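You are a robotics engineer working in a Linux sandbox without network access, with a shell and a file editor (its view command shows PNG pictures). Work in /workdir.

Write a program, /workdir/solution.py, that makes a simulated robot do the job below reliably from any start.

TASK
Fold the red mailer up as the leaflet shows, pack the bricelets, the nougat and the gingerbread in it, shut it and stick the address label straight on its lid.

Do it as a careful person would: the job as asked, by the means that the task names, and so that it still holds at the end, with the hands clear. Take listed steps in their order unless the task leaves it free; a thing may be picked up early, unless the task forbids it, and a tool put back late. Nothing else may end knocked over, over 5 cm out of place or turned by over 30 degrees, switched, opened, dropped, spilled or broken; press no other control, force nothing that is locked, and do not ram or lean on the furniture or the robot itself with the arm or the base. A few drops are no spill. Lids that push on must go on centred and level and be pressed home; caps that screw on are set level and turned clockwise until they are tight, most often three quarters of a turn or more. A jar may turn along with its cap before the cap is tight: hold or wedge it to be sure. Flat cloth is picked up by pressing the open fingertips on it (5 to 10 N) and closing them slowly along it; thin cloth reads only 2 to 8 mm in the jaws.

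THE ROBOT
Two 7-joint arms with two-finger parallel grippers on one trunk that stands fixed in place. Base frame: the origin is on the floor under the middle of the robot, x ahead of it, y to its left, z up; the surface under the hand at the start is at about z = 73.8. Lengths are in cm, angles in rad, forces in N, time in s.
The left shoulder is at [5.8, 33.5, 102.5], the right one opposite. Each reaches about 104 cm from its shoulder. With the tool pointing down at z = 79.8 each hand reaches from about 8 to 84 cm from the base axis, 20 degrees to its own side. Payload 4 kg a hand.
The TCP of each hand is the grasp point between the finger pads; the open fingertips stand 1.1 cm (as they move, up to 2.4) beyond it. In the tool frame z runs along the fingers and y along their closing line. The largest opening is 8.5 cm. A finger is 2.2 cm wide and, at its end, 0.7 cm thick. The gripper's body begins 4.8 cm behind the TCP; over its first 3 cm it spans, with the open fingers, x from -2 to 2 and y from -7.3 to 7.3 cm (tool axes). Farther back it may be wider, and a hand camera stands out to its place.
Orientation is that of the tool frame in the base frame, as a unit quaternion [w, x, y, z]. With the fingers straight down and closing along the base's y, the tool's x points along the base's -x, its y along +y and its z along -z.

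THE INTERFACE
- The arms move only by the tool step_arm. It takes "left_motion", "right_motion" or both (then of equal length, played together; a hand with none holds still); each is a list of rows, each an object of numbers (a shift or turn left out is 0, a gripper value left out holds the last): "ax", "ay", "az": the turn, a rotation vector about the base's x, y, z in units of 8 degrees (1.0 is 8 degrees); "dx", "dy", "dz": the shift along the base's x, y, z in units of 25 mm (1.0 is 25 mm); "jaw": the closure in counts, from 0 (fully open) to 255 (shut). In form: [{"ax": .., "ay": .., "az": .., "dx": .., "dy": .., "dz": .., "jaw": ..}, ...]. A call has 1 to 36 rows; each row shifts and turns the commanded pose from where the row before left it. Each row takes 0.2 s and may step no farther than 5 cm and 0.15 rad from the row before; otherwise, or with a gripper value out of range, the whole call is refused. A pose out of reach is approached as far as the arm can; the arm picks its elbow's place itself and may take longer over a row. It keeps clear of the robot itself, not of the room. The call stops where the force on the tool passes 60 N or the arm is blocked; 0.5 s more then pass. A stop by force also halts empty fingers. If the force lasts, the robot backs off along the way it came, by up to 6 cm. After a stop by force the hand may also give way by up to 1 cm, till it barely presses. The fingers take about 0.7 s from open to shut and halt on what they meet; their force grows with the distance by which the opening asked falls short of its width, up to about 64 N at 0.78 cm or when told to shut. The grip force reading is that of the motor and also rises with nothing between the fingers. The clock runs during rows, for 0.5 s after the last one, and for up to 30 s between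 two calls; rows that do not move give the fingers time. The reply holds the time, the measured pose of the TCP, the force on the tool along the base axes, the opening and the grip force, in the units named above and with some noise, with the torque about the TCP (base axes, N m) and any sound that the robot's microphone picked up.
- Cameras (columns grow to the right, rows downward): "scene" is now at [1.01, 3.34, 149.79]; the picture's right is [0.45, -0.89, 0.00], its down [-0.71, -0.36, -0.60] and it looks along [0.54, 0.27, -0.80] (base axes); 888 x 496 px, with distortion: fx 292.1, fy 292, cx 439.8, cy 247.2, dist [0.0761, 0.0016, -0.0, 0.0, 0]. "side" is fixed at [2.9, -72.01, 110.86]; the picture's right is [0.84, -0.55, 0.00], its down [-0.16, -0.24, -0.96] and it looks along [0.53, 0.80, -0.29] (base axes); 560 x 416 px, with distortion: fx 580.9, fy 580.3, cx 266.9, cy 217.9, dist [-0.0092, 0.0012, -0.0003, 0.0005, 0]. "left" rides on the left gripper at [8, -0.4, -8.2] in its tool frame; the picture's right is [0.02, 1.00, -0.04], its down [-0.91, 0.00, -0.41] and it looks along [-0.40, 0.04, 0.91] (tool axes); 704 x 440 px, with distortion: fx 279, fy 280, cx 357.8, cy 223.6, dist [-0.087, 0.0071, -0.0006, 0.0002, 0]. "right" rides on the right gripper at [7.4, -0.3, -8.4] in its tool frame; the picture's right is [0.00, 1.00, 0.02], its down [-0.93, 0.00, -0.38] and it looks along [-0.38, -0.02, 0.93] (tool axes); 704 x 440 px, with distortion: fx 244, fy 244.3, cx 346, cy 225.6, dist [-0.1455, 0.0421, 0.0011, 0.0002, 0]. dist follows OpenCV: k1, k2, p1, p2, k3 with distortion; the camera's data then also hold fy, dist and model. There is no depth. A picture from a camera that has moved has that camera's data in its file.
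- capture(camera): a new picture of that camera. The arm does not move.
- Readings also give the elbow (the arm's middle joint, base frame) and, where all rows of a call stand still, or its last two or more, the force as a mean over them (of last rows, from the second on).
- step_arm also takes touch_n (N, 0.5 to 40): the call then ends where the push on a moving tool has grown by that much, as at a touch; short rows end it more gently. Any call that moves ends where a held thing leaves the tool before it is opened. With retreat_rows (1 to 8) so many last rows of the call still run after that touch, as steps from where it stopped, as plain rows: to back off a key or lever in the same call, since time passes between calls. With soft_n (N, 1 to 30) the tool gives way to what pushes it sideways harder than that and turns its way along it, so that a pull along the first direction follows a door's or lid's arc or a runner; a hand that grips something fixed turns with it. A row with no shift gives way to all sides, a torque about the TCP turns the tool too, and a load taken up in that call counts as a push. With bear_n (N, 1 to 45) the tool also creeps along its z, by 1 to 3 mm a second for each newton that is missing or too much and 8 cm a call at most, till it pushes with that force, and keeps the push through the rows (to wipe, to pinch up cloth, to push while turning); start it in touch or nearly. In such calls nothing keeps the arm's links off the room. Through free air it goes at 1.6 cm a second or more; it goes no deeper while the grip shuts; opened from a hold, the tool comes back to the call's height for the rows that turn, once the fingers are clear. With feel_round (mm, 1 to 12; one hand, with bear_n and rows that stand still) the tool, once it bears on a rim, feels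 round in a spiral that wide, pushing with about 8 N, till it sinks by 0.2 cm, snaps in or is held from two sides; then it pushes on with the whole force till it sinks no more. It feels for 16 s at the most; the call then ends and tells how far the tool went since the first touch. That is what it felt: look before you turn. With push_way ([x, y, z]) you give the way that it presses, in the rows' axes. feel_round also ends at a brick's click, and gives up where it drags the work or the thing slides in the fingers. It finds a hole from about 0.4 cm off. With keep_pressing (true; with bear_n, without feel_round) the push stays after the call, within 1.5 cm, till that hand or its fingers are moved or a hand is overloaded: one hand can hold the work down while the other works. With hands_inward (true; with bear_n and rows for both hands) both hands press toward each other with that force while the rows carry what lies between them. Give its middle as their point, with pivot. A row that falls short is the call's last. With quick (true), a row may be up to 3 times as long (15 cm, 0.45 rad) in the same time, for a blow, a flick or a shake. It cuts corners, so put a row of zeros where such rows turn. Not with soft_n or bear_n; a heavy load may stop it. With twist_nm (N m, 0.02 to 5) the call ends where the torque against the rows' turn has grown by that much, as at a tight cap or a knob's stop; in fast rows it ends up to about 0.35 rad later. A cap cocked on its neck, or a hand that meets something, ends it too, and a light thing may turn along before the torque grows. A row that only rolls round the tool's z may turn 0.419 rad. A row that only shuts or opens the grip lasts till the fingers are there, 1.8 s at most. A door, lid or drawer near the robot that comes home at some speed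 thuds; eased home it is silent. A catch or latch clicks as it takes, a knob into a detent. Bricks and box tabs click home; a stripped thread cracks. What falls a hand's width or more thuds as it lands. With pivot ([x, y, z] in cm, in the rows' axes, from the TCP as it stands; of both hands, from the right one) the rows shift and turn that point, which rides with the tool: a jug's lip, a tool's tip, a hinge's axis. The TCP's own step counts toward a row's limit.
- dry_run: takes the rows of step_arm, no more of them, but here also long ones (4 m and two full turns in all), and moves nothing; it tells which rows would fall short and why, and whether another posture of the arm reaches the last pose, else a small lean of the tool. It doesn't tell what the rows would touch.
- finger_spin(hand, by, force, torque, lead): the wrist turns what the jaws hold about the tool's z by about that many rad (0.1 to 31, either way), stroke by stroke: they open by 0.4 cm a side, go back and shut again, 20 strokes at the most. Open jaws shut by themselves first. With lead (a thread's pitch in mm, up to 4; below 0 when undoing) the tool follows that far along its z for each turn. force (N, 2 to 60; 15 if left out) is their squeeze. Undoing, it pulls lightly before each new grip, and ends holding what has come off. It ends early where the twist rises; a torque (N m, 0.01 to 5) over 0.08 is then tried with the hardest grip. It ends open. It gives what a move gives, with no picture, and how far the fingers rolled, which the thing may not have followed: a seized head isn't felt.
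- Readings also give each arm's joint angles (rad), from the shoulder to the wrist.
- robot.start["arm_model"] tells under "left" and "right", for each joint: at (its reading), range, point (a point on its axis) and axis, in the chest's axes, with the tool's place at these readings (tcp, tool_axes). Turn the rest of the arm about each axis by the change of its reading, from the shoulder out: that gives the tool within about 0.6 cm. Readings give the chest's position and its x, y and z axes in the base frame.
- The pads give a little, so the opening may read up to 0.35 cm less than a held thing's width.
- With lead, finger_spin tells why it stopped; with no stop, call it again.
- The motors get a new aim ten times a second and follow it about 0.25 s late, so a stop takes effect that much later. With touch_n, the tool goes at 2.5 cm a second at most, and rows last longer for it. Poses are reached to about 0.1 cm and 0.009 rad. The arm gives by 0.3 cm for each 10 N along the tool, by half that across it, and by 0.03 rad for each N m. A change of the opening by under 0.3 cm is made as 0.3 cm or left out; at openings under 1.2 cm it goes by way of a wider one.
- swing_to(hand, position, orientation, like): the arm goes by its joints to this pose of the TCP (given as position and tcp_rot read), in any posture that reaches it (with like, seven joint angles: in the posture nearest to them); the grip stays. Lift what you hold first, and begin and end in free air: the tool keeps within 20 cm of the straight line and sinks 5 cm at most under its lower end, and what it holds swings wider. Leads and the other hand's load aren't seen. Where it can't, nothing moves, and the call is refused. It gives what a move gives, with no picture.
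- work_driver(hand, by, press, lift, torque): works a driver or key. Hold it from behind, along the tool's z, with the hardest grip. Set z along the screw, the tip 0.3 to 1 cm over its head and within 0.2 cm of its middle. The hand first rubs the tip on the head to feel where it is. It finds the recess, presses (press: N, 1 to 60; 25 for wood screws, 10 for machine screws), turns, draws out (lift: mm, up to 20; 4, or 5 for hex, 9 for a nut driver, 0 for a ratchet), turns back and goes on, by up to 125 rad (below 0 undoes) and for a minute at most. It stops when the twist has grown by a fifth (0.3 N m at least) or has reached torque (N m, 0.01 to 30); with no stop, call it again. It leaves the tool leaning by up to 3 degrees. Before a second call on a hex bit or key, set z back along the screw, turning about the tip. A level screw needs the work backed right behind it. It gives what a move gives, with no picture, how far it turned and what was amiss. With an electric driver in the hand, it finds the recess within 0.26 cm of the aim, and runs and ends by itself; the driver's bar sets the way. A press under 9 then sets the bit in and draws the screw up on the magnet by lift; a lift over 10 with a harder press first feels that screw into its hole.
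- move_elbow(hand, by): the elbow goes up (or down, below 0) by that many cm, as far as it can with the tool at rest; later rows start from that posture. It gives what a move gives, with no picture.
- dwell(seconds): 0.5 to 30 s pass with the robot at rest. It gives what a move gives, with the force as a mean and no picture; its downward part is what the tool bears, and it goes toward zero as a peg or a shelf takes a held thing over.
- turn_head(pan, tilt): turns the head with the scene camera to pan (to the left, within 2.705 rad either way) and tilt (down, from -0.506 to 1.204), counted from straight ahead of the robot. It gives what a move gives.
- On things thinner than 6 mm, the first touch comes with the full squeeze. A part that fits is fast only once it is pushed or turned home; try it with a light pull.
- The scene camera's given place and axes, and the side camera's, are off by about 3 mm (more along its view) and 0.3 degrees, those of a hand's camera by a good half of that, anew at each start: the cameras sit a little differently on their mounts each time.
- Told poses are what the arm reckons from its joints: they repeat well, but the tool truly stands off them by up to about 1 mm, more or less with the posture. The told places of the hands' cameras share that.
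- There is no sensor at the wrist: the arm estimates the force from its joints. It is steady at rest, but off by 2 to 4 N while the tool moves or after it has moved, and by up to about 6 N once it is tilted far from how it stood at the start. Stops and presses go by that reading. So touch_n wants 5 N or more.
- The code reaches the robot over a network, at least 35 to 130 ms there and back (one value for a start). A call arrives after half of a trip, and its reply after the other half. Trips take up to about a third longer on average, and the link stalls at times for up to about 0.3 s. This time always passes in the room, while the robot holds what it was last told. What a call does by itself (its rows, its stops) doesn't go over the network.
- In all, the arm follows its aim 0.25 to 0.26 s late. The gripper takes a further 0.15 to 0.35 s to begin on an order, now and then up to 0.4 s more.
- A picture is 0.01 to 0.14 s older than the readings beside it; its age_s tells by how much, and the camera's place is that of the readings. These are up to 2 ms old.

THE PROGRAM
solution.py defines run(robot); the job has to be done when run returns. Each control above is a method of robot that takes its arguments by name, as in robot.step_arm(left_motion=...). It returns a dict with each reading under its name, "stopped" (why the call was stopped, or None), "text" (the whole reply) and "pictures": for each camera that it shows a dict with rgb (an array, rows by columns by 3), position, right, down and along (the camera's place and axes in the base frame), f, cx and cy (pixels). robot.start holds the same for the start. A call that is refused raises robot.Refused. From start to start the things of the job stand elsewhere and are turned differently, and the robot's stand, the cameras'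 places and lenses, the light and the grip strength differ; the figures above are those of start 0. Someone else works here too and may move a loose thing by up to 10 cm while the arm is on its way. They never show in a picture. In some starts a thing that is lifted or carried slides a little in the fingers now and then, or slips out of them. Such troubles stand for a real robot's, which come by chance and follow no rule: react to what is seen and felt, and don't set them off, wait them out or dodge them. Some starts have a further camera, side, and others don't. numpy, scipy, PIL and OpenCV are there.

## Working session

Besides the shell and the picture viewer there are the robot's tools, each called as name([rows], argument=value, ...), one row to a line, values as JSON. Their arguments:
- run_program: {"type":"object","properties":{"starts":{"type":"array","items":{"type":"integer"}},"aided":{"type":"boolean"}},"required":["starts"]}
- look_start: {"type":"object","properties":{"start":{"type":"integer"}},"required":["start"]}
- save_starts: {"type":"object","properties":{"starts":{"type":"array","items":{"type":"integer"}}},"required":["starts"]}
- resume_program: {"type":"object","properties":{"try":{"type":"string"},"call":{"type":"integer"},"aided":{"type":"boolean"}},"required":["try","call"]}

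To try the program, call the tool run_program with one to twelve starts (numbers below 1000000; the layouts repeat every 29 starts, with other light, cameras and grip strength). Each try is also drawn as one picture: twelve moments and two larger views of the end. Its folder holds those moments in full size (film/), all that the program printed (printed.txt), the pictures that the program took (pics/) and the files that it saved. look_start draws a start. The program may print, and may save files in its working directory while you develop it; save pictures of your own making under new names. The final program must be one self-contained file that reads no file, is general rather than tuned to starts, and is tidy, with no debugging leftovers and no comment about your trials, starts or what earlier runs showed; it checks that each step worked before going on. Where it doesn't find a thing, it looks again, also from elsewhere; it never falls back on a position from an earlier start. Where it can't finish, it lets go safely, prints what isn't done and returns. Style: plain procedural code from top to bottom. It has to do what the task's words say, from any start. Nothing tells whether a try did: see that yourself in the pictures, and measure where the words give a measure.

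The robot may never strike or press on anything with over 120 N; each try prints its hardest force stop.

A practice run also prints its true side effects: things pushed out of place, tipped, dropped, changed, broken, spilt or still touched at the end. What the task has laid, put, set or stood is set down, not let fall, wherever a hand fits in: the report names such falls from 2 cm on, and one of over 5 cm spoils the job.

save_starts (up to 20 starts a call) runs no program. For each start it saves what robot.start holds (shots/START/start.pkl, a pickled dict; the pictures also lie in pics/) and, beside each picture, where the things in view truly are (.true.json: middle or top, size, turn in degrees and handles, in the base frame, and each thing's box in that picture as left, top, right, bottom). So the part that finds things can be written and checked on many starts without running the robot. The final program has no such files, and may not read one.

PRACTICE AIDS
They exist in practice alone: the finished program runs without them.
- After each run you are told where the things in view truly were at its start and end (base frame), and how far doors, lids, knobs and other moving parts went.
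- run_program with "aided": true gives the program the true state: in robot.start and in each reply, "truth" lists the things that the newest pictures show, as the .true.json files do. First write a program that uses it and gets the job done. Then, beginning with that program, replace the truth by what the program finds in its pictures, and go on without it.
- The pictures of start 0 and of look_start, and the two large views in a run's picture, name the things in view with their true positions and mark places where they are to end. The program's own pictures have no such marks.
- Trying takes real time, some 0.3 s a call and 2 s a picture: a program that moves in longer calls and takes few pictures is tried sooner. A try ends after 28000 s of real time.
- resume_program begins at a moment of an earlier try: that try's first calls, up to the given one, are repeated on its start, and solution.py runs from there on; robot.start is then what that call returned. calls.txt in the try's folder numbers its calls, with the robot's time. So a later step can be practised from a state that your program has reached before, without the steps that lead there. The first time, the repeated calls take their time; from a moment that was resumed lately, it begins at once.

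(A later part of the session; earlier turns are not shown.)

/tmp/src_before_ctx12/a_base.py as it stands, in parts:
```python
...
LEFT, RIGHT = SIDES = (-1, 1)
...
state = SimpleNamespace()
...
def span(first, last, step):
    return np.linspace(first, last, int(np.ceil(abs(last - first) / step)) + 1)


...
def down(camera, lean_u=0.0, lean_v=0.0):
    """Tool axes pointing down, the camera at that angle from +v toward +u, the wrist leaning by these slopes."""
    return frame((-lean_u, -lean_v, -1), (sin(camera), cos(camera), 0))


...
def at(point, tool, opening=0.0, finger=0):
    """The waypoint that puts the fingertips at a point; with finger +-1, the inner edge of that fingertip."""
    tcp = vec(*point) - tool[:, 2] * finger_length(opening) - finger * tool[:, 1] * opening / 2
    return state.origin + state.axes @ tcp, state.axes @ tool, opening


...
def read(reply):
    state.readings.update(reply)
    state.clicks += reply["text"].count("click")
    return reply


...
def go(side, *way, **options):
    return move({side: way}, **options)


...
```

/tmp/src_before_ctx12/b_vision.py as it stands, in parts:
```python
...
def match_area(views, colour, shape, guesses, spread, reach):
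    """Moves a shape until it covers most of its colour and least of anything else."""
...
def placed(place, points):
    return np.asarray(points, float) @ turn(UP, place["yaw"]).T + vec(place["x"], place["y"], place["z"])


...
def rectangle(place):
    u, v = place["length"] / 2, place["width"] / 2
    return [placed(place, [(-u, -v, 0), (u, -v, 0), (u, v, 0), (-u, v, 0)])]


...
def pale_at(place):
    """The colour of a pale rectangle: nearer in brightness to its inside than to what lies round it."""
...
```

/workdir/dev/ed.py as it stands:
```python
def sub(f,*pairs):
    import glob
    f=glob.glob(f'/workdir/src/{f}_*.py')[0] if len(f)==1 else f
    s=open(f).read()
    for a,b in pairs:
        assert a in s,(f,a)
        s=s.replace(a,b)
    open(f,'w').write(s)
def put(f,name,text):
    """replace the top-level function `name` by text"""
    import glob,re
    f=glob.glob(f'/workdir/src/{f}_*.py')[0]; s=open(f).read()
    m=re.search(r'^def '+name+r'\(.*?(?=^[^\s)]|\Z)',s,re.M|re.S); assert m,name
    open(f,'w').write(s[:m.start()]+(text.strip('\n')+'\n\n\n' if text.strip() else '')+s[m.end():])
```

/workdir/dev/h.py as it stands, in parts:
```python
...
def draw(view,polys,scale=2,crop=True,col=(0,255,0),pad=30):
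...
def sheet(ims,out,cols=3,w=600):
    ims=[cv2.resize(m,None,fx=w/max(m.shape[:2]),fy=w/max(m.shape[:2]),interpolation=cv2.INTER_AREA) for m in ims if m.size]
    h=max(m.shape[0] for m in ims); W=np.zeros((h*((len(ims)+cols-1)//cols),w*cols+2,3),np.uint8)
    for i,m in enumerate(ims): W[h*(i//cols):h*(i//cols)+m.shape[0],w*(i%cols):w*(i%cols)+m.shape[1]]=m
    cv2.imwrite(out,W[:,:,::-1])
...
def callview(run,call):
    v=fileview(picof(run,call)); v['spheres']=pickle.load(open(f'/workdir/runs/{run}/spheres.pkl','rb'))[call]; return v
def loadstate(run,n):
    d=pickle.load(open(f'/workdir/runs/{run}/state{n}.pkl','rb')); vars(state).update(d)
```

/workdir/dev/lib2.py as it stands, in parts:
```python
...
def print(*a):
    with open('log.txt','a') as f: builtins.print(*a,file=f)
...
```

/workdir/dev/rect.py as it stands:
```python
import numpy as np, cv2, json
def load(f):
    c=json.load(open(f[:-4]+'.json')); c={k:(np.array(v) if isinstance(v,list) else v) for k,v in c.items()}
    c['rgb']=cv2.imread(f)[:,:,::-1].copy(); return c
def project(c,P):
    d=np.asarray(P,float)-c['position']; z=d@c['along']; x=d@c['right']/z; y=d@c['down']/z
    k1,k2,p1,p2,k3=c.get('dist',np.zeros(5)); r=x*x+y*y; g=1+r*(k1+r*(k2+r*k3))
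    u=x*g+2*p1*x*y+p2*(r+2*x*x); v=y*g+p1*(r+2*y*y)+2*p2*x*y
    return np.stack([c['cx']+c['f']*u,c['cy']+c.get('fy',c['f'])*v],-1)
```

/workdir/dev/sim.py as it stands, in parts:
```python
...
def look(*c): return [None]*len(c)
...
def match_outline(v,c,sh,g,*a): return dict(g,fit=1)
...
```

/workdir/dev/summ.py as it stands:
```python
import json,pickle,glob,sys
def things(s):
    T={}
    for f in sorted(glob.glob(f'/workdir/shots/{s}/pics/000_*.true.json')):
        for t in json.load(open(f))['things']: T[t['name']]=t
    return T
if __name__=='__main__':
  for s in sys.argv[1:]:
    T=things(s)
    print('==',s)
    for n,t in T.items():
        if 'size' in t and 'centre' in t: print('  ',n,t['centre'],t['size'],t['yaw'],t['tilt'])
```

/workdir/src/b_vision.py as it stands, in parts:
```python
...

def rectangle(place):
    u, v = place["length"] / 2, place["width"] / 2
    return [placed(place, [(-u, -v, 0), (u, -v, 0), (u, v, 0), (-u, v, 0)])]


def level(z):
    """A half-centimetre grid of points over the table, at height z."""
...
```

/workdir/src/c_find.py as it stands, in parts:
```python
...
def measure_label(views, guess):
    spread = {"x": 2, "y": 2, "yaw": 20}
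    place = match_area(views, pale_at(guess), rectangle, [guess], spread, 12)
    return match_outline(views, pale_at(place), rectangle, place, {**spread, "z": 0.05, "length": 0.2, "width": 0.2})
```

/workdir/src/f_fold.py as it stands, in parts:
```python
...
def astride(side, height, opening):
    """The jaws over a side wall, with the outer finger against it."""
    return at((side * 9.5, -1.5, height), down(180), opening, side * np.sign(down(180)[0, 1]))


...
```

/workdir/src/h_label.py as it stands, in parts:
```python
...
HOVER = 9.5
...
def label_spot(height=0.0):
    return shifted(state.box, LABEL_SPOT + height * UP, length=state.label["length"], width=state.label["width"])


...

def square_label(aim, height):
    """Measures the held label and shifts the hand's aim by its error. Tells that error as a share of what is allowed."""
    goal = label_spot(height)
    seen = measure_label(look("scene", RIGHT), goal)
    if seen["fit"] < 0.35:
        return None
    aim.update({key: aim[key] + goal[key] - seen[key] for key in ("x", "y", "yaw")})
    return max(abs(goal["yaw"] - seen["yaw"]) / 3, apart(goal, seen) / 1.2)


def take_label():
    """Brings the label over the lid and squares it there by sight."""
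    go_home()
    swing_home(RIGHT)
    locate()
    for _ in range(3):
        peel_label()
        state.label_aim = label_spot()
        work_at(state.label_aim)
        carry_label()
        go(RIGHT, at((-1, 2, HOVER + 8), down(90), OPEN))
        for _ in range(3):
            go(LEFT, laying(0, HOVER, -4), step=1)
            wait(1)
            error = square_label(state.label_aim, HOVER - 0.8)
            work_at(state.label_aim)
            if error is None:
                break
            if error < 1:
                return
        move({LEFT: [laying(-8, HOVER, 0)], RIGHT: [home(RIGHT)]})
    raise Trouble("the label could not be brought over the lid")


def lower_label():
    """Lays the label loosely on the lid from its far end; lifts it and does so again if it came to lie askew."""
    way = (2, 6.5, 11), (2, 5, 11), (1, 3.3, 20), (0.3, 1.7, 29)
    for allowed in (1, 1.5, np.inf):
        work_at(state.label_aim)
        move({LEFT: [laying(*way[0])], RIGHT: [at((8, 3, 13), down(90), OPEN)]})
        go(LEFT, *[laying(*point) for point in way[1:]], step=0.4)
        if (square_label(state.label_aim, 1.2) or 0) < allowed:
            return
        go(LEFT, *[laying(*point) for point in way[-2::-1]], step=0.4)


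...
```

```bash
cd /workdir && cat dev/h.py; for r in 064 067 069; do for d in runs/${r}_*; do echo -n "${d#runs/}: "; sed -n '/^STEP 13/,$p' $d/log.txt | grep '=label\|^STEP 14' | tail -n +3 | sed -E 's/STEP 14.*/||/; s/.*fit=([0-9.]+) \| err \(([^)]*)\) ([-0-9.]+) .* (t[0-9]+)/[\1 \3 \4]/' | tr '\n' ' '; echo; done; done; ls runs/069_start16/pics | tail -24 | grep png
```

```text
"""offline harness"""
import sys,glob,pickle,time,json; sys.path.insert(0,'/workdir/dev')
import numpy as np
np.set_printoptions(precision=2,suppress=True,linewidth=200)
for f in sorted(glob.glob('/workdir/src/[a-y]_*.py')): exec(compile(open(f).read(),f,'exec'),globals())
from summ import things
import rect
def startviews(s):
    d=pickle.load(open(f'/workdir/shots/{s}/start.pkl','rb')); state.readings=dict(d); state.mounts={}; state.table=73.8
    return {n:dict(p,name=n,rgb=np.asarray(p['rgb'],np.float32),spheres=robot_spheres()) for n,p in d['pictures'].items()}
def fileview(f):
    c=rect.load(f); return dict(c,name=f.split('_')[-1][:-4],rgb=c['rgb'].astype(np.float32),spheres=np.array([[0,0,-100,1.]]))
def draw(view,polys,scale=2,crop=True,col=(0,255,0),pad=30):
    eye,ax=camera_pose(view,state.mounts); c=dict(view,position=eye,right=ax[:,0],down=ax[:,1],along=ax[:,2])
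    im=cv2.resize(view['rgb'].astype(np.uint8),None,fx=scale,fy=scale,interpolation=cv2.INTER_CUBIC); Q=[]
    for p in polys:
        P=np.vstack([np.linspace(a,b,8) for a,b in zip(p,np.roll(p,-1,0))]); d=(P-eye)@ax; P=P[d[:,2]>0.45*np.linalg.norm(d,axis=1)]
        if len(P)<2: continue
        q=(rect.project(c,P)+0.5)*scale-0.5; Q.append(q)
        cv2.polylines(im,[(q*8).astype(np.int32)],False,col,1,cv2.LINE_AA,3)
    if crop and Q:
        Q=np.vstack(Q); a=np.maximum(Q.min(0)-pad*scale,0).astype(int); b=(Q.max(0)+pad*scale).astype(int); im=im[a[1]:b[1],a[0]:b[0]]
    return im
def sheet(ims,out,cols=3,w=600):
    ims=[cv2.resize(m,None,fx=w/max(m.shape[:2]),fy=w/max(m.shape[:2]),interpolation=cv2.INTER_AREA) for m in ims if m.size]
    h=max(m.shape[0] for m in ims); W=np.zeros((h*((len(ims)+cols-1)//cols),w*cols+2,3),np.uint8)
    for i,m in enumerate(ims): W[h*(i//cols):h*(i//cols)+m.shape[0],w*(i%cols):w*(i%cols)+m.shape[1]]=m
    cv2.imwrite(out,W[:,:,::-1])
def show(p): return ' '.join(f"{k if isinstance(k,str) else k[0]+str(k[1])}={v:.2f}" for k,v in p.items())
def picof(run,call):
    """picture file of a capture call"""
    d=glob.glob(f'/workdir/runs/{run}')[0]
    caps=[int(l.split()[0]) for l in open(f'{d}/calls.txt') if l.strip().endswith('capture')]
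    fs=[f for f in sorted(glob.glob(f'{d}/pics/*.png')) if not f.split('/')[-1].startswith('000')]
    return fs[caps.index(call)-len(caps)]
def callview(run,call):
    v=fileview(picof(run,call)); v['spheres']=pickle.load(open(f'/workdir/runs/{run}/spheres.pkl','rb'))[call]; return v
def loadstate(run,n):
    d=pickle.load(open(f'/workdir/runs/{run}/state{n}.pkl','rb')); vars(state).update(d)
064_start16: =label x=51.92 y=3.75 z=89.06 yaw=-96.6 front=90.1 back=90.7 lid=88.5 tuck=82.6 front ear-1=90.0 back ear-1=90.0 wing-1=97.6 outer-1=90.0 top-1=90.0 inner-1=90.0 front ear1=90.0 back ear1=90.0 wing1=95.0 outer1=90.0 top1=90.0 inner1=90.0 fit=0.62 length=9.9 width=7.41 | err (-0.1 0.1 0.2) 1.4 [10.0, 9.1, 0.0] t20 =label x=52.34 y=3.67 z=89.06 yaw=-93.3 front=90.1 back=90.7 lid=88.5 tuck=82.6 front ear-1=90.0 back ear-1=90.0 wing-1=97.6 outer-1=90.0 top-1=90.0 inner-1=90.0 front ear1=90.0 back ear1=90.0 wing1=95.0 outer1=90.0 top1=90.0 inner1=90.0 fit=0.63 length=9.9 width=7.37 | err (-0.2 0.0 0.2) 0.7 [10.0, 9.1, 0.0] t19 || =label x=52.60 y=4.02 z=80.33 yaw=-93.2 front=90.1 back=90.7 lid=88.5 tuck=82.6 front ear-1=90.0 back ear-1=90.0 wing-1=97.6 outer-1=90.0 top-1=90.0 inner-1=90.0 front ear1=90.0 back ear1=90.0 wing1=95.0 outer1=90.0 top1=90.0 inner1=90.0 fit=1.00 length=9.9 width=7.38 | err (-0.1 -0.0 0.0) -0.2 [10.0, 9.1, 0.0] t2 
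064_start18: =label x=51.76 y=-0.08 z=90.65 yaw=-92.4 front=90.0 back=90.5 lid=88.3 tuck=83.4 front ear-1=90.0 back ear-1=90.0 wing-1=100.0 outer-1=90.0 top-1=90.0 inner-1=90.0 front ear1=90.0 back ear1=90.0 wing1=95.0 outer1=90.0 top1=90.0 inner1=90.0 fit=0.62 length=9.9 width=7.47 | err (-0.2 -0.0 0.2) 0.6 [10.0, 9.1, 0.0] t20 =label x=52.31 y=-0.06 z=90.65 yaw=-88.4 front=90.0 back=90.5 lid=88.3 tuck=83.4 front ear-1=90.0 back ear-1=90.0 wing-1=100.0 outer-1=90.0 top-1=90.0 inner-1=90.0 front ear1=90.0 back ear1=90.0 wing1=95.0 outer1=90.0 top1=90.0 inner1=90.0 fit=0.65 length=9.9 width=7.41 | err (-0.1 -0.0 0.1) 0.6 [10.0, 9.1, 0.0] t20 || =label x=52.28 y=0.18 z=81.92 yaw=-88.8 front=90.0 back=90.5 lid=88.3 tuck=83.4 front ear-1=90.0 back ear-1=90.0 wing-1=100.0 outer-1=90.0 top-1=90.0 inner-1=90.0 front ear1=90.0 back ear1=90.0 wing1=95.0 outer1=90.0 top1=90.0 inner1=90.0 fit=0.95 length=10.0 width=7.45 | err (-0.1 -0.0 0.1) 0.2 [10.0, 9.1, 0.0] t2 
064_start42: =label x=52.02 y=-3.12 z=89.32 yaw=-91.8 front=90.3 back=91.1 lid=88.6 tuck=82.4 front ear-1=90.0 back ear-1=90.0 wing-1=95.0 outer-1=90.0 top-1=90.0 inner-1=90.0 front ear1=90.0 back ear1=90.0 wing1=97.6 outer1=90.0 top1=90.0 inner1=90.0 fit=0.60 length=9.9 width=7.31 | err (-0.0 -0.0 0.6) 1.2 [10.0, 9.1, 0.0] t22 || =label x=52.84 y=-3.10 z=80.61 yaw=-90.9 front=90.3 back=91.1 lid=88.6 tuck=82.4 front ear-1=90.0 back ear-1=90.0 wing-1=95.0 outer-1=90.0 top-1=90.0 inner-1=90.0 front ear1=90.0 back ear1=90.0 wing1=97.6 outer1=90.0 top1=90.0 inner1=90.0 fit=0.91 length=9.9 width=7.39 | err (0.1 -0.0 0.1) 0.1 [10.0, 9.1, 0.0] t2 
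064_start43: =label x=51.45 y=-15.45 z=90.57 yaw=-73.1 front=91.4 back=89.7 lid=89.7 tuck=90.0 front ear-1=90.0 back ear-1=90.0 wing-1=95.0 outer-1=90.0 top-1=90.0 inner-1=90.0 front ear1=90.0 back ear1=90.0 wing1=97.3 outer1=90.0 top1=90.0 inner1=90.0 fit=0.49 length=9.9 width=7.22 | err (0.5 -0.1 2.3) 6.9 [10.0, 9.1, 0.0] t33 =label x=50.80 y=-15.86 z=90.56 yaw=-84.8 front=91.4 back=89.7 lid=89.7 tuck=90.0 front ear-1=90.0 back ear-1=90.0 wing-1=95.0 outer-1=90.0 top-1=90.0 inner-1=90.0 front ear1=90.0 back ear1=90.0 wing1=97.3 outer1=90.0 top1=90.0 inner1=90.0 fit=0.45 length=9.8 width=7.23 | err (0.4 -0.2 2.6) 7.2 [10.0, 9.1, 0.0] t36 || =label x=50.61 y=-15.90 z=81.84 yaw=-92.2 front=91.4 back=89.7 lid=89.7 tuck=90.0 front ear-1=90.0 back ear-1=90.0 wing-1=95.0 outer-1=90.0 top-1=90.0 inner-1=90.0 front ear1=90.0 back ear1=90.0 wing1=97.3 outer1=90.0 top1=90.0 inner1=90.0 fit=0.92 length=10.0 width=7.42 | err (-0.0 -0.0 0.0) -0.2 [10.0, 9.1, 0.0] t2 
064_start46: 
064_start68: 
067_start46: [0.66 0.6 t20] [0.66 1.2 t20] || [0.57 0.8 t12] [0.57 0.5 t12] [0.90 0.3 t2] 
067_start68: [0.64 1.1 t20] || [0.57 0.5 t11] [0.56 -0.1 t12] [0.89 -0.3 t2] 
067_start70: [0.59 1.5 t23] || [0.49 0.2 t8] [0.56 0.7 t12] [0.95 0.7 t2] 
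067_start87: [0.62 0.5 t20] [0.64 0.4 t20] || [0.57 1.0 t12] [0.48 0.1 t11] [0.95 0.1 t2] 
067_start93: 
067_start96: 
069_start16: [0.63 0.8 t20] [0.62 1.1 t20] || [0.53 -7.9 t12] [0.54 -8.1 t12] [0.95 -0.2 t2] 
069_start46: [0.64 0.7 t20] [0.65 0.6 t19] || [0.58 0.2 t12] [0.89 0.4 t2] 
069_start71: [0.62 0.8 t20] || [0.56 0.2 t12] [0.95 0.3 t2] 
069_start72: [0.61 1.0 t20] || [0.55 -0.5 t11] [0.95 -0.5 t2] 
069_start73: [0.62 0.7 t20] || [0.58 0.8 t12] [0.99 -0.4 t2] 
069_start76: [0.65 1.3 t20] || [0.51 1.1 t12] [0.89 0.4 t2] 
069_start93: [0.65 1.1 t20] || [0.52 0.1 t13] [0.89 -0.0 t2] 
069_start96: [0.64 0.9 t20] || [0.53 -0.5 t12] [1.00 -0.6 t2] 
377_left.png
398_scene.png
399_right.png
402_scene.png
403_right.png
406_scene.png
407_right.png
411_scene.png
412_right.png
436_scene.png
437_scene.png
438_right.png
```

```bash
cd /workdir && cat > /tmp/l1.py <<'E'
exec(open('/workdir/dev/h.py').read())
run='069_start16'; loadstate(run,14)
ims=[]
for calls,h in (((369,370),HOVER-0.8),((373,374),1.2),((378,379),1.2)):
    V=[callview(run,c) for c in calls]; g=label_spot(h)
    a=match_area(V,pale_at(g),rectangle,[g],{"x":2,"y":2,"yaw":20},12); s=measure_label(V,g)
    print([round(p['yaw'],1) for p in (g,a,s)],s['fit'])
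    for v in V:
        ims.append(draw(v,rectangle(s),3,pad=25))
    w=dict(V[1]); w['rgb']=np.dstack([(pale_at(a)(V[1])+1)*127]*3); ims.append(draw(w,rectangle(s),3,pad=25))
sheet(ims,'/tmp/l1.png',3,480)
E
python3 /tmp/l1.py
```

```text
[np.float64(-91.0), np.float64(-91.0), np.float64(-90.9)] 0.6190476190476191
[np.float64(-91.0), np.float64(-96.0), np.float64(-98.9)] 0.5294117647058824
[np.float64(-91.0), np.float64(-88.6), np.float64(-91.1)] 0.5365853658536586
```

View /tmp/l1.png

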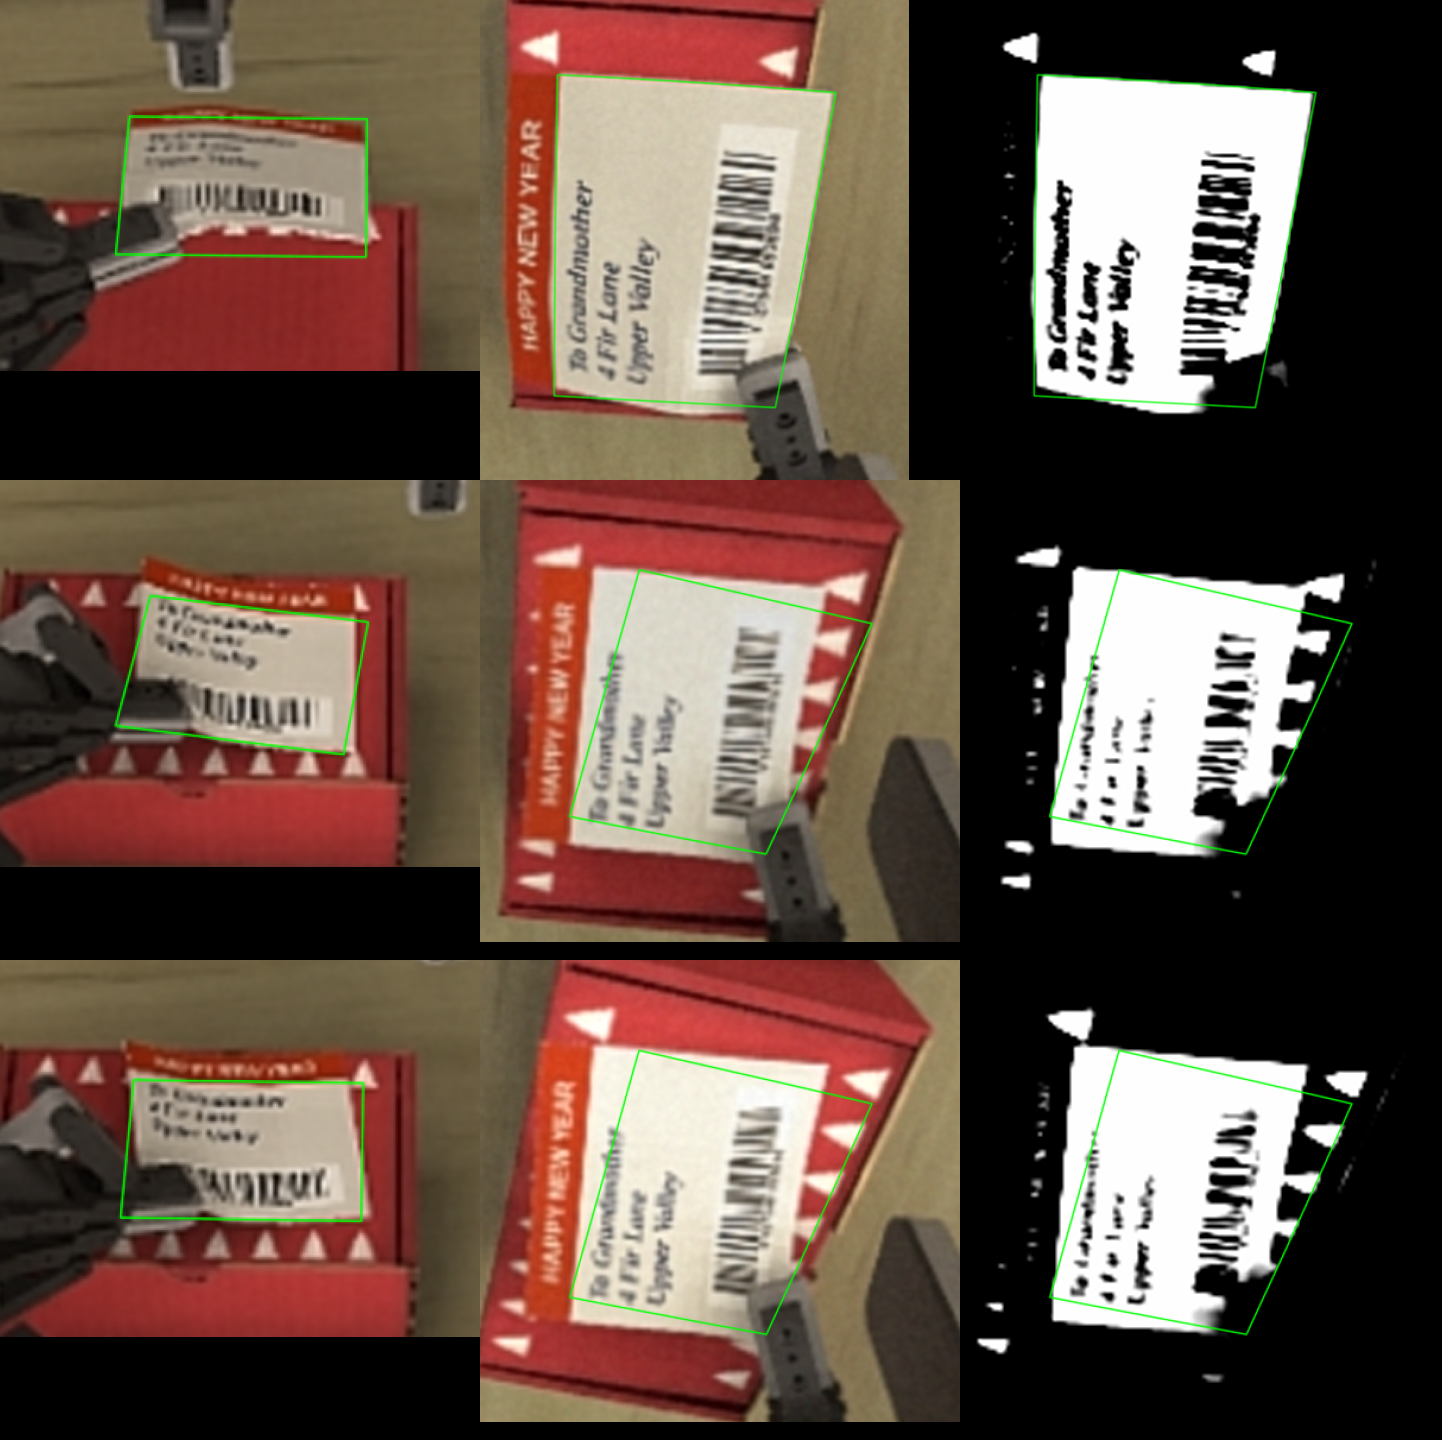

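```bash
cd /workdir && cat > /tmp/l2.py <<'E'
exec(open('/workdir/dev/h.py').read())
import re
def sloped(place):
    u, v = place["length"] / 2, place["width"] / 2
    tilt = cv2.Rodrigues(np.radians([place.get("pitch",0), place.get("roll",0), 0.0]))[0]
    return [placed(place, np.array([(-u, -v, 0), (u, -v, 0), (u, v, 0), (-u, v, 0)])@tilt.T)]
def ml(views,guess,extra,first=None):
    spread = {"x": 2, "y": 2, "yaw": 20}
    place = match_area(first or views, pale_at(guess), sloped, [guess], spread, 12)
    if extra: place = match_area(views, pale_at(place), sloped, [place], {**spread,**extra}, 12)
    return match_outline(views, pale_at(place), sloped, place, {**spread, "z": 0.05, "length": 0.2, "width": 0.2,**extra})
for d in sorted(glob.glob('runs/06[479]_*')):
    run=d[5:]
    try: loadstate(run,14)
    except Exception: continue
    L=open(d+'/log.txt').read().split('STEP 13')[1].split('\n'); n=0; k=0; lying=False
    for l in L:
        m=re.match(r'#(\d+) (\w+)',l)
        if m: n=int(m[1]); fn=m[2]
        if l.startswith('=label') and fn in('take_label','lower_label') and n:
            m=re.search(r'yaw=(\S+).*err \([^)]*\) (\S+) .* t(\d+)',l)
            if not m or int(m[3])<4: continue
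            true=float(m[1])-float(m[2]); V=[callview(run,c) for c in (n+1,n+2)]
            g=dict(label_spot(1.2 if fn=='lower_label' else HOVER-0.8),pitch=0,roll=0)
            a=ml(V[1:],g,{}); b=ml(V,g,{'pitch':10,'roll':10,'z':1},V[1:])
            print(run,fn[:4],'t'+m[3],'old',m[2],f"| right {a['yaw']-true:.1f} {a['fit']:.2f} | tilt {b['yaw']-true:.1f} {b['fit']:.2f} p{b['pitch']:.0f} r{b['roll']:.0f} z{b['z']-g['z']:.1f}")
E
python3 /tmp/l2.py
```

```text
064_start16 take t20 old 1.4 | right 1.4 0.96 | tilt 1.7 0.96 p-18 r6 z0.1
064_start16 take t19 old 0.7 | right 0.6 0.93 | tilt 1.3 0.97 p-17 r4 z0.1
064_start18 take t20 old 0.6 | right 0.3 0.91 | tilt 1.1 1.00 p-18 r4 z0.2
064_start18 take t20 old 0.6 | right 0.1 0.91 | tilt 1.0 1.00 p-17 r4 z0.2
064_start42 take t22 old 1.2 | right 1.0 0.93 | tilt 1.5 0.99 p-19 r9 z-0.2
064_start43 take t33 old 6.9 | right 7.0 0.70 | tilt 5.5 0.98 p-20 r22 z-1.6
064_start43 take t36 old 7.2 | right 9.7 0.66 | tilt 6.1 0.98 p-21 r27 z-1.9
067_start46 take t20 old 0.6 | right 0.4 0.93 | tilt 0.8 0.97 p-18 r5 z0.0
067_start46 take t20 old 1.2 | right 0.8 0.96 | tilt 1.5 0.99 p-18 r5 z0.0
067_start46 lowe t12 old 0.8 | right 0.5 0.80 | tilt -0.3 0.98 p-1 r12 z-0.8
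067_start46 lowe t12 old 0.5 | right 0.7 0.83 | tilt -0.4 0.96 p1 r11 z-0.7
067_start68 take t20 old 1.1 | right 0.8 0.93 | tilt 1.2 0.99 p-17 r4 z0.3
067_start68 lowe t11 old 0.5 | right 0.2 0.80 | tilt -0.5 0.91 p-0 r11 z-0.5
067_start68 lowe t12 old -0.1 | right -0.5 0.80 | tilt -0.9 0.90 p2 r12 z-0.5
067_start70 take t23 old 1.5 | right 1.2 0.93 | tilt 1.7 0.95 p-21 r9 z-0.4
067_start70 lowe t8 old 0.2 | right 0.1 0.76 | tilt -0.3 0.86 p2 r11 z-0.7
067_start70 lowe t12 old 0.7 | right 0.6 0.86 | tilt 0.4 0.93 p-0 r12 z-0.6
067_start87 take t20 old 0.5 | right 0.3 0.91 | tilt 1.1 0.97 p-17 r4 z0.2
067_start87 take t20 old 0.4 | right 0.1 0.93 | tilt 1.1 0.99 p-17 r4 z0.0
067_start87 lowe t12 old 1.0 | right 0.8 0.80 | tilt 0.0 0.94 p2 r12 z-0.4
067_start87 lowe t11 old 0.1 | right 0.4 0.83 | tilt -0.6 0.94 p3 r11 z-0.6
069_start16 take t20 old 0.8 | right 0.8 0.93 | tilt 1.3 0.98 p-18 r5 z0.1
069_start16 take t20 old 1.1 | right 1.0 0.93 | tilt 1.6 0.97 p-16 r5 z0.1
069_start16 lowe t12 old -7.9 | right 0.9 0.78 | tilt 0.0 0.96 p1 r13 z-0.4
069_start16 lowe t12 old -8.1 | right 1.0 0.85 | tilt 0.3 0.98 p-0 r12 z-0.5
069_start46 take t20 old 0.7 | right 0.5 0.93 | tilt 1.0 0.98 p-18 r6 z-0.0
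069_start46 take t19 old 0.6 | right 0.5 0.93 | tilt 1.1 0.98 p-18 r5 z-0.1
069_start46 lowe t12 old 0.2 | right 0.0 0.80 | tilt -0.7 0.90 p2 r12 z-0.7Traceback (most recent call last):
  File "/tmp/l2.py", line 23, in <module>
    true=float(m[1])-float(m[2]); V=[callview(run,c) for c in (n+1,n+2)]
                                     ~~~~~~~~^^^^^^^
  File "<string>", line 37, in callview
  File "<string>", line 35, in picof
ValueError: 349 is not in list
```

```bash
cd /workdir && python3 - <<'E'
exec(open('dev/ed.py').read())
put('b','rectangle','''
def rectangle(place):
    u, v = place["length"] / 2, place["width"] / 2
    slope = cv2.Rodrigues(np.radians([place.get("pitch", 0), place.get("roll", 0), 0.0]))[0]
    return [placed(place, [(-u, -v, 0), (u, -v, 0), (u, v, 0), (-u, v, 0)] @ slope.T)]
''')
put('c','measure_label','''
def measure_label(views, guess, **slack):
    """The label's white part, found in the last view and fitted to all; slack is for its slopes and height."""
    spread = {"x": 2, "y": 2, "yaw": 20}
    place = match_area(views[-1:], pale_at(guess), rectangle, [guess], spread, 12)
    if slack:
        place = match_area(views, pale_at(place), rectangle, [place], {**spread, **slack}, 12)
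    return match_outline(views, pale_at(place), rectangle, place, {**spread, "z": 0.05, "length": 0.2, "width": 0.2, **slack})
''')
sub('h',('''def square_label(aim, height):''','''def square_label(aim, height, pitch, roll):'''),
('''    seen = measure_label(look("scene", RIGHT), goal)
    if seen["fit"] < 0.35:''','''    seen = measure_label(look("scene", RIGHT), {**goal, "pitch": pitch, "roll": roll}, pitch=10, roll=10, z=1)
    if seen["fit"] < 0.6:'''),
('square_label(state.label_aim, HOVER - 0.8)','square_label(state.label_aim, HOVER - 0.8, -18, 5)'),
('square_label(state.label_aim, 1.2)','square_label(state.label_aim, 0.7, 0, 12)'))
E
cat > /tmp/l2.py <<'E'
exec(open('/workdir/dev/h.py').read())
import re
for d in sorted(glob.glob('runs/06[479]_*')):
    run=d[5:]
    try: loadstate(run,14)
    except Exception: continue
    L=open(d+'/log.txt').read().split('STEP 13')[1].split('\n'); n=0; k=0; print(run,end=': ')
    for l in L:
        m=re.match(r'#(\d+) (\w+)',l)
        if m: n=int(m[1]); fn=m[2]
        if l.startswith('=label') and fn in('take_label','lower_label','lay_label') and n:
            m=re.search(r'x=(\S+) y=(\S+) .*yaw=(\S+).*err \((\S+) (\S+) [^)]*\) (\S+) .* t(\d+)',l)
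            if not m or (int(m[7])<4 and fn!='lay_label'): continue
            true=float(m[3])-float(m[6]); tx,ty=float(m[1])-float(m[4]),float(m[2])-float(m[5])
            o=fn=='lay_label'
            try: V=[callview(run,c+o) for c in (n+1,n+2)]
            except Exception as e: print('?',end=' '); continue
            if o: b=measure_label(V,label_spot())
            else:
                g=dict(label_spot(0.7),pitch=0,roll=12) if fn=='lower_label' else dict(label_spot(HOVER-0.8),pitch=-18,roll=5)
                b=measure_label(V,g,pitch=10,roll=10,z=1)
            print(fn[:3],f"{b['yaw']-true:.1f}/{b['fit']:.2f}({b['x']-tx:.1f},{b['y']-ty:.1f})",end=' ')
    print()
E
python3 /tmp/l2.py; grep -c . runs/069_start71/calls.txt; grep REFUSED runs/069_*/log.txt | cut -c1-250
```

```text
064_start16: tak 1.7/0.96(0.1,0.0) tak 1.3/0.98(0.0,-0.0) lay -0.2/0.99(-0.1,0.0) 
064_start18: tak 1.2/1.00(0.1,-0.1) tak 1.0/1.00(0.1,-0.0) lay 0.3/0.94(-0.1,-0.0) 
064_start42: tak 1.6/0.97(0.2,0.0) lay 0.2/0.89(0.1,0.0) 
064_start43: tak 5.4/0.97(0.4,0.0) tak 6.0/0.98(0.3,-0.1) lay -0.2/0.92(-0.0,0.0) 
067_start46: tak 0.8/0.97(0.1,0.1) tak 1.5/0.99(0.1,0.0) low -0.4/0.98(-0.1,0.4) low -0.5/0.98(-0.2,0.3) lay 0.3/0.90(0.0,0.1) 
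067_start68: tak 1.3/0.98(0.2,-0.1) low -0.5/0.93(-0.1,0.2) low -0.9/0.90(0.0,0.3) lay -0.3/0.88(-0.1,0.0) 
067_start70: tak 1.6/0.95(0.2,0.0) low -0.3/0.87(0.1,0.5) low -0.1/0.91(-0.0,0.3) lay 0.7/0.95(-0.0,0.1) 
067_start87: tak 1.1/0.97(0.1,0.0) tak 1.1/0.99(0.1,0.1) low -0.0/0.93(-0.1,0.3) low -0.5/0.94(-0.0,0.4) lay 0.1/0.95(-0.1,0.1) 
069_start16: tak 1.4/0.97(0.0,-0.1) tak 1.6/0.97(0.1,-0.0) low -0.1/0.93(-0.2,0.2) low 0.2/0.96(-0.2,0.2) lay -0.2/0.95(-0.1,0.0) 
069_start46: tak 1.0/0.98(0.1,-0.0) tak 1.1/0.98(0.2,0.1) low -0.8/0.90(-0.1,0.3) lay 0.4/0.90(-0.0,0.2) 
069_start71: ? ? ? 
069_start72: tak 1.1/0.97(0.2,-0.0) low 0.2/0.94(-0.1,0.1) lay -0.5/0.95(0.1,0.0) 
069_start73: tak 1.2/0.98(0.0,-0.0) low 0.1/0.97(-0.1,0.2) lay -0.4/0.99(-0.1,-0.1) 
069_start76: tak 1.5/0.98(0.1,-0.0) low 0.5/0.95(-0.0,0.3) lay 0.4/0.89(-0.0,0.1) 
069_start93: tak 1.3/0.99(0.1,0.1) low -0.2/0.94(-0.0,0.2) lay -0.0/0.89(-0.0,0.1) 
069_start96: tak 0.9/0.98(0.2,0.1) low 0.4/0.96(-0.0,0.2) lay -0.6/1.00(-0.0,-0.0) 
383
runs/069_start71/log.txt:!REFUSED swing_to swing_home 267 it found no way there; nothing moved
```

```bash
cd /workdir; dev/sides 069; cat > src/x_exp.py <<'E'
_clamp, _loc, _F = clamp_side, locate, {}
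def clamp_side(side):
    if _F.get(('c', side)): return _clamp(side)
    _F['c', side] = 1
    go(side, astride(side, 5.2, 4.9), astride(side, 4.5, 4), step=0.15, turn_step=0.04)
    go(side, *[astride(side, 4.3, g) for g in span(3.5, 2.1, 0.35)])
    go(side, astride(side, 2.6, 2), astride(side, 2.6, 1.8))
    go(side, at((side * 9.1, -1.5, 2.6), down(180), 2.5))
def locate(creases=None, hands=(), others=({},)):
    r = _loc(creases, hands, others)
    for s in SIDES:
        if ('outer', s) in (creases or {}) and not _F.get(('r', s)):
            _F['r', s] = 1; state.box['back'] = 80
    return r


E
dev/mk 069_start73 5 6
```

```text
16 5 l seen 79,89,89 | 89/90/92/73/13 | n 8 89/84/95 press 0
16 6 r seen 88,87,88 | -/93/90/72/13 | n 8 -/83/96 press 0
46 5 r seen 65,87,85 | 85/90/90/73/12 | n 8 86/81/98 press 0
46 6 l seen 86,87,88 | -/93/90/72/13 | n 8 -/83/97 press 0
71 5 r seen 80,90,88 | 88/90/91/73/13 | n 8 88/85/94 press 0
71 6 l seen 90,87,88 | -/94/90/72/13 | n 8 -/84/95 press 0
72 5 r seen 81,92,87 | 88/91/90/73/13 | n 8 88/83/96 press 0
72 6 l seen 88,88,88 | -/93/91/74/13 | n 8 -/84/95 press 0
73 5 r seen 80,91,85 | 84/90/90/71/13 | n 14 86/82/98 press 0
73 6 l seen 90,89,87 | -/93/92/73/13 | n 14 -/82/98 press 0
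76 5 l seen 78,89,88 | 88/90/91/73/13 | n 14 88/82/98 press 0
76 6 r seen 87,86,89 | -/93/90/73/13 | n 8 -/86/93 press 0
93 5 l seen 78,89,88 | 89/90/91/73/13 | n 8 88/84/96 press 0
93 6 r seen 89,88,88 | -/94/93/71/13 | n 8 -/83/96 press 0
96 5 r seen 78,92,86 | 88/90/90/72/13 | n 8 88/81/98 press 0
96 6 l seen 88,88,88 | -/93/92/73/13 | n 8 -/89/92 press -1
resume 069_start73 call 91
```

resume_program(try="069_start73", call=91, aided=true)

```text
start 73: the program ran to its end; ended at 498 s after 177 calls; force stops 0; side effects: none; picture: runs/070_start73/film.png
truly, at the start (base frame, cm): red mailer middle [49.5, -10.8, 73.6], turned -118.0 degrees; bricelets middle [40.4, -52.2, 74.3], turned 169.0 degrees; red mailer inside top [49.9, -10.9, 73.7], turned -118.0 degrees; nougat middle [49.9, -43.7, 74.3], turned -85.0 degrees; gingerbread middle [59.1, -52.5, 74.3], turned 116.0 degrees; address label middle [52.9, 27.4, 81.0], turned -116.0 degrees; red mailer front wall middle [41.2, -6.3, 73.6], turned to 0.0 degrees (shut 90.0, open 0.0); red mailer left front ear middle [46.8, 3.9, 73.6], turned to -0.0 degrees (shut 90.0, open 0.0); red mailer right front ear middle [35.9, -16.8, 73.6], turned to -0.0 degrees (shut 90.0, open 0.0); red mailer left outer wall middle [55.6, 0.7, 73.6], turned to -0.0 degrees (shut 90.0, open 0.0); red mailer left wall top middle [57.4, 4.1, 73.6], turned to 0.0 degrees (shut 90.0, open 0.0); red mailer right outer wall middle [43.5, -22.2, 73.6], turned to -0.0 degrees (shut 90.0, open 0.0); red mailer left inner wall middle [59.2, 7.4, 73.6], turned to 0.0 degrees (shut 90.0, open 0.0); red mailer back wall middle [57.9, -15.2, 73.6], turned to -0.0 degrees (shut 90.0, open 0.0); red mailer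 right wall top middle [41.7, -25.6, 73.6], turned to 0.0 degrees (shut 90.0, open 0.0); red mailer left back ear middle [63.2, -4.8, 73.6], turned to 0.0 degrees (shut 90.0, open 0.0)
truly, at the end (base frame, cm): red mailer middle [51.7, -11.6, 73.6], turned -90.0 degrees; bricelets middle [40.4, -52.2, 74.3], turned 169.0 degrees; red mailer inside top [52.1, -11.6, 73.7], turned -90.0 degrees; nougat middle [54.7, -39.3, 74.3], turned -86.0 degrees; gingerbread middle [59.1, -52.5, 74.3], turned 116.0 degrees; address label middle [52.9, 27.4, 81.0], turned -116.0 degrees; red mailer tuck flap middle [57.4, -11.6, 95.5], turned to -0.0 degrees (shut 90.0, open 0.0); red mailer right lid wing middle [57.6, -22.8, 86.6], turned to 0.6 degrees (shut 90.0, open 0.0); red mailer right wall top middle [51.7, -20.7, 80.8], turned to 88.1 degrees (shut 90.0, open 0.0); red mailer lid middle [57.5, -11.6, 86.5], turned to 1.1 degrees (shut 90.0, open 0.0); label feeder middle [56.3, 25.8, 77.2], turned -116.0 degrees; red mailer right outer wall middle [51.7, -21.0, 77.2], turned to 89.6 degrees (shut 90.0, open 0.0); red mailer right inner wall middle [51.7, -20.4, 77.3], turned to 91.4 degrees (shut 90.0, open 0.0); red mailer right front ear middle [48.5, -20.7, 77.0], turned to 89.5 degrees (shut 90.0, open 0.0); red mailer right back ear middle [55.0, -20.7, 77.0], turned to 89.5 degrees (shut 90.0, open 0.0); red mailer front wall middle [45.9, -11.6, 77.2], turned to 90.2 degrees (shut 90.0, open 0.0)
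truly, parts that move: red mailer front wall turns from 90 (shut) to 0 (open) degrees: 0 at the start, -37.1 to 129 on the way, 90.2 at the end; red mailer left front ear turns from 90 (shut) to 0 (open) degrees: -0 at the start, -0 to 161.1 on the way, 89.8 at the end; red mailer right front ear turns from 90 (shut) to 0 (open) degrees: -0 at the start, -0 to 161.1 on the way, 89.5 at the end; red mailer left outer wall turns from 90 (shut) to 0 (open) degrees: -0 at the start, -3.2 to 90.2 on the way, 90.2 at the end; red mailer left wall top turns from 90 (shut) to 0 (open) degrees: 0 at the start, 0 to 102.7 on the way, 88.7 at the end; red mailer right outer wall turns from 90 (shut) to 0 (open) degrees: -0 at the start, -0.7 to 90.1 on the way, 89.6 at the end; red mailer left inner wall turns from 90 (shut) to 0 (open) degrees: 0 at the start, 0 to 105.4 on the way, 90.8 at the end; red mailer back wall turns from 90 (shut) to 0 (open) degrees: -0 at the start, -0.1 to 156.1 on the way, 89.6 at the end
The mailer is folded, packed, shut and labelled.
```

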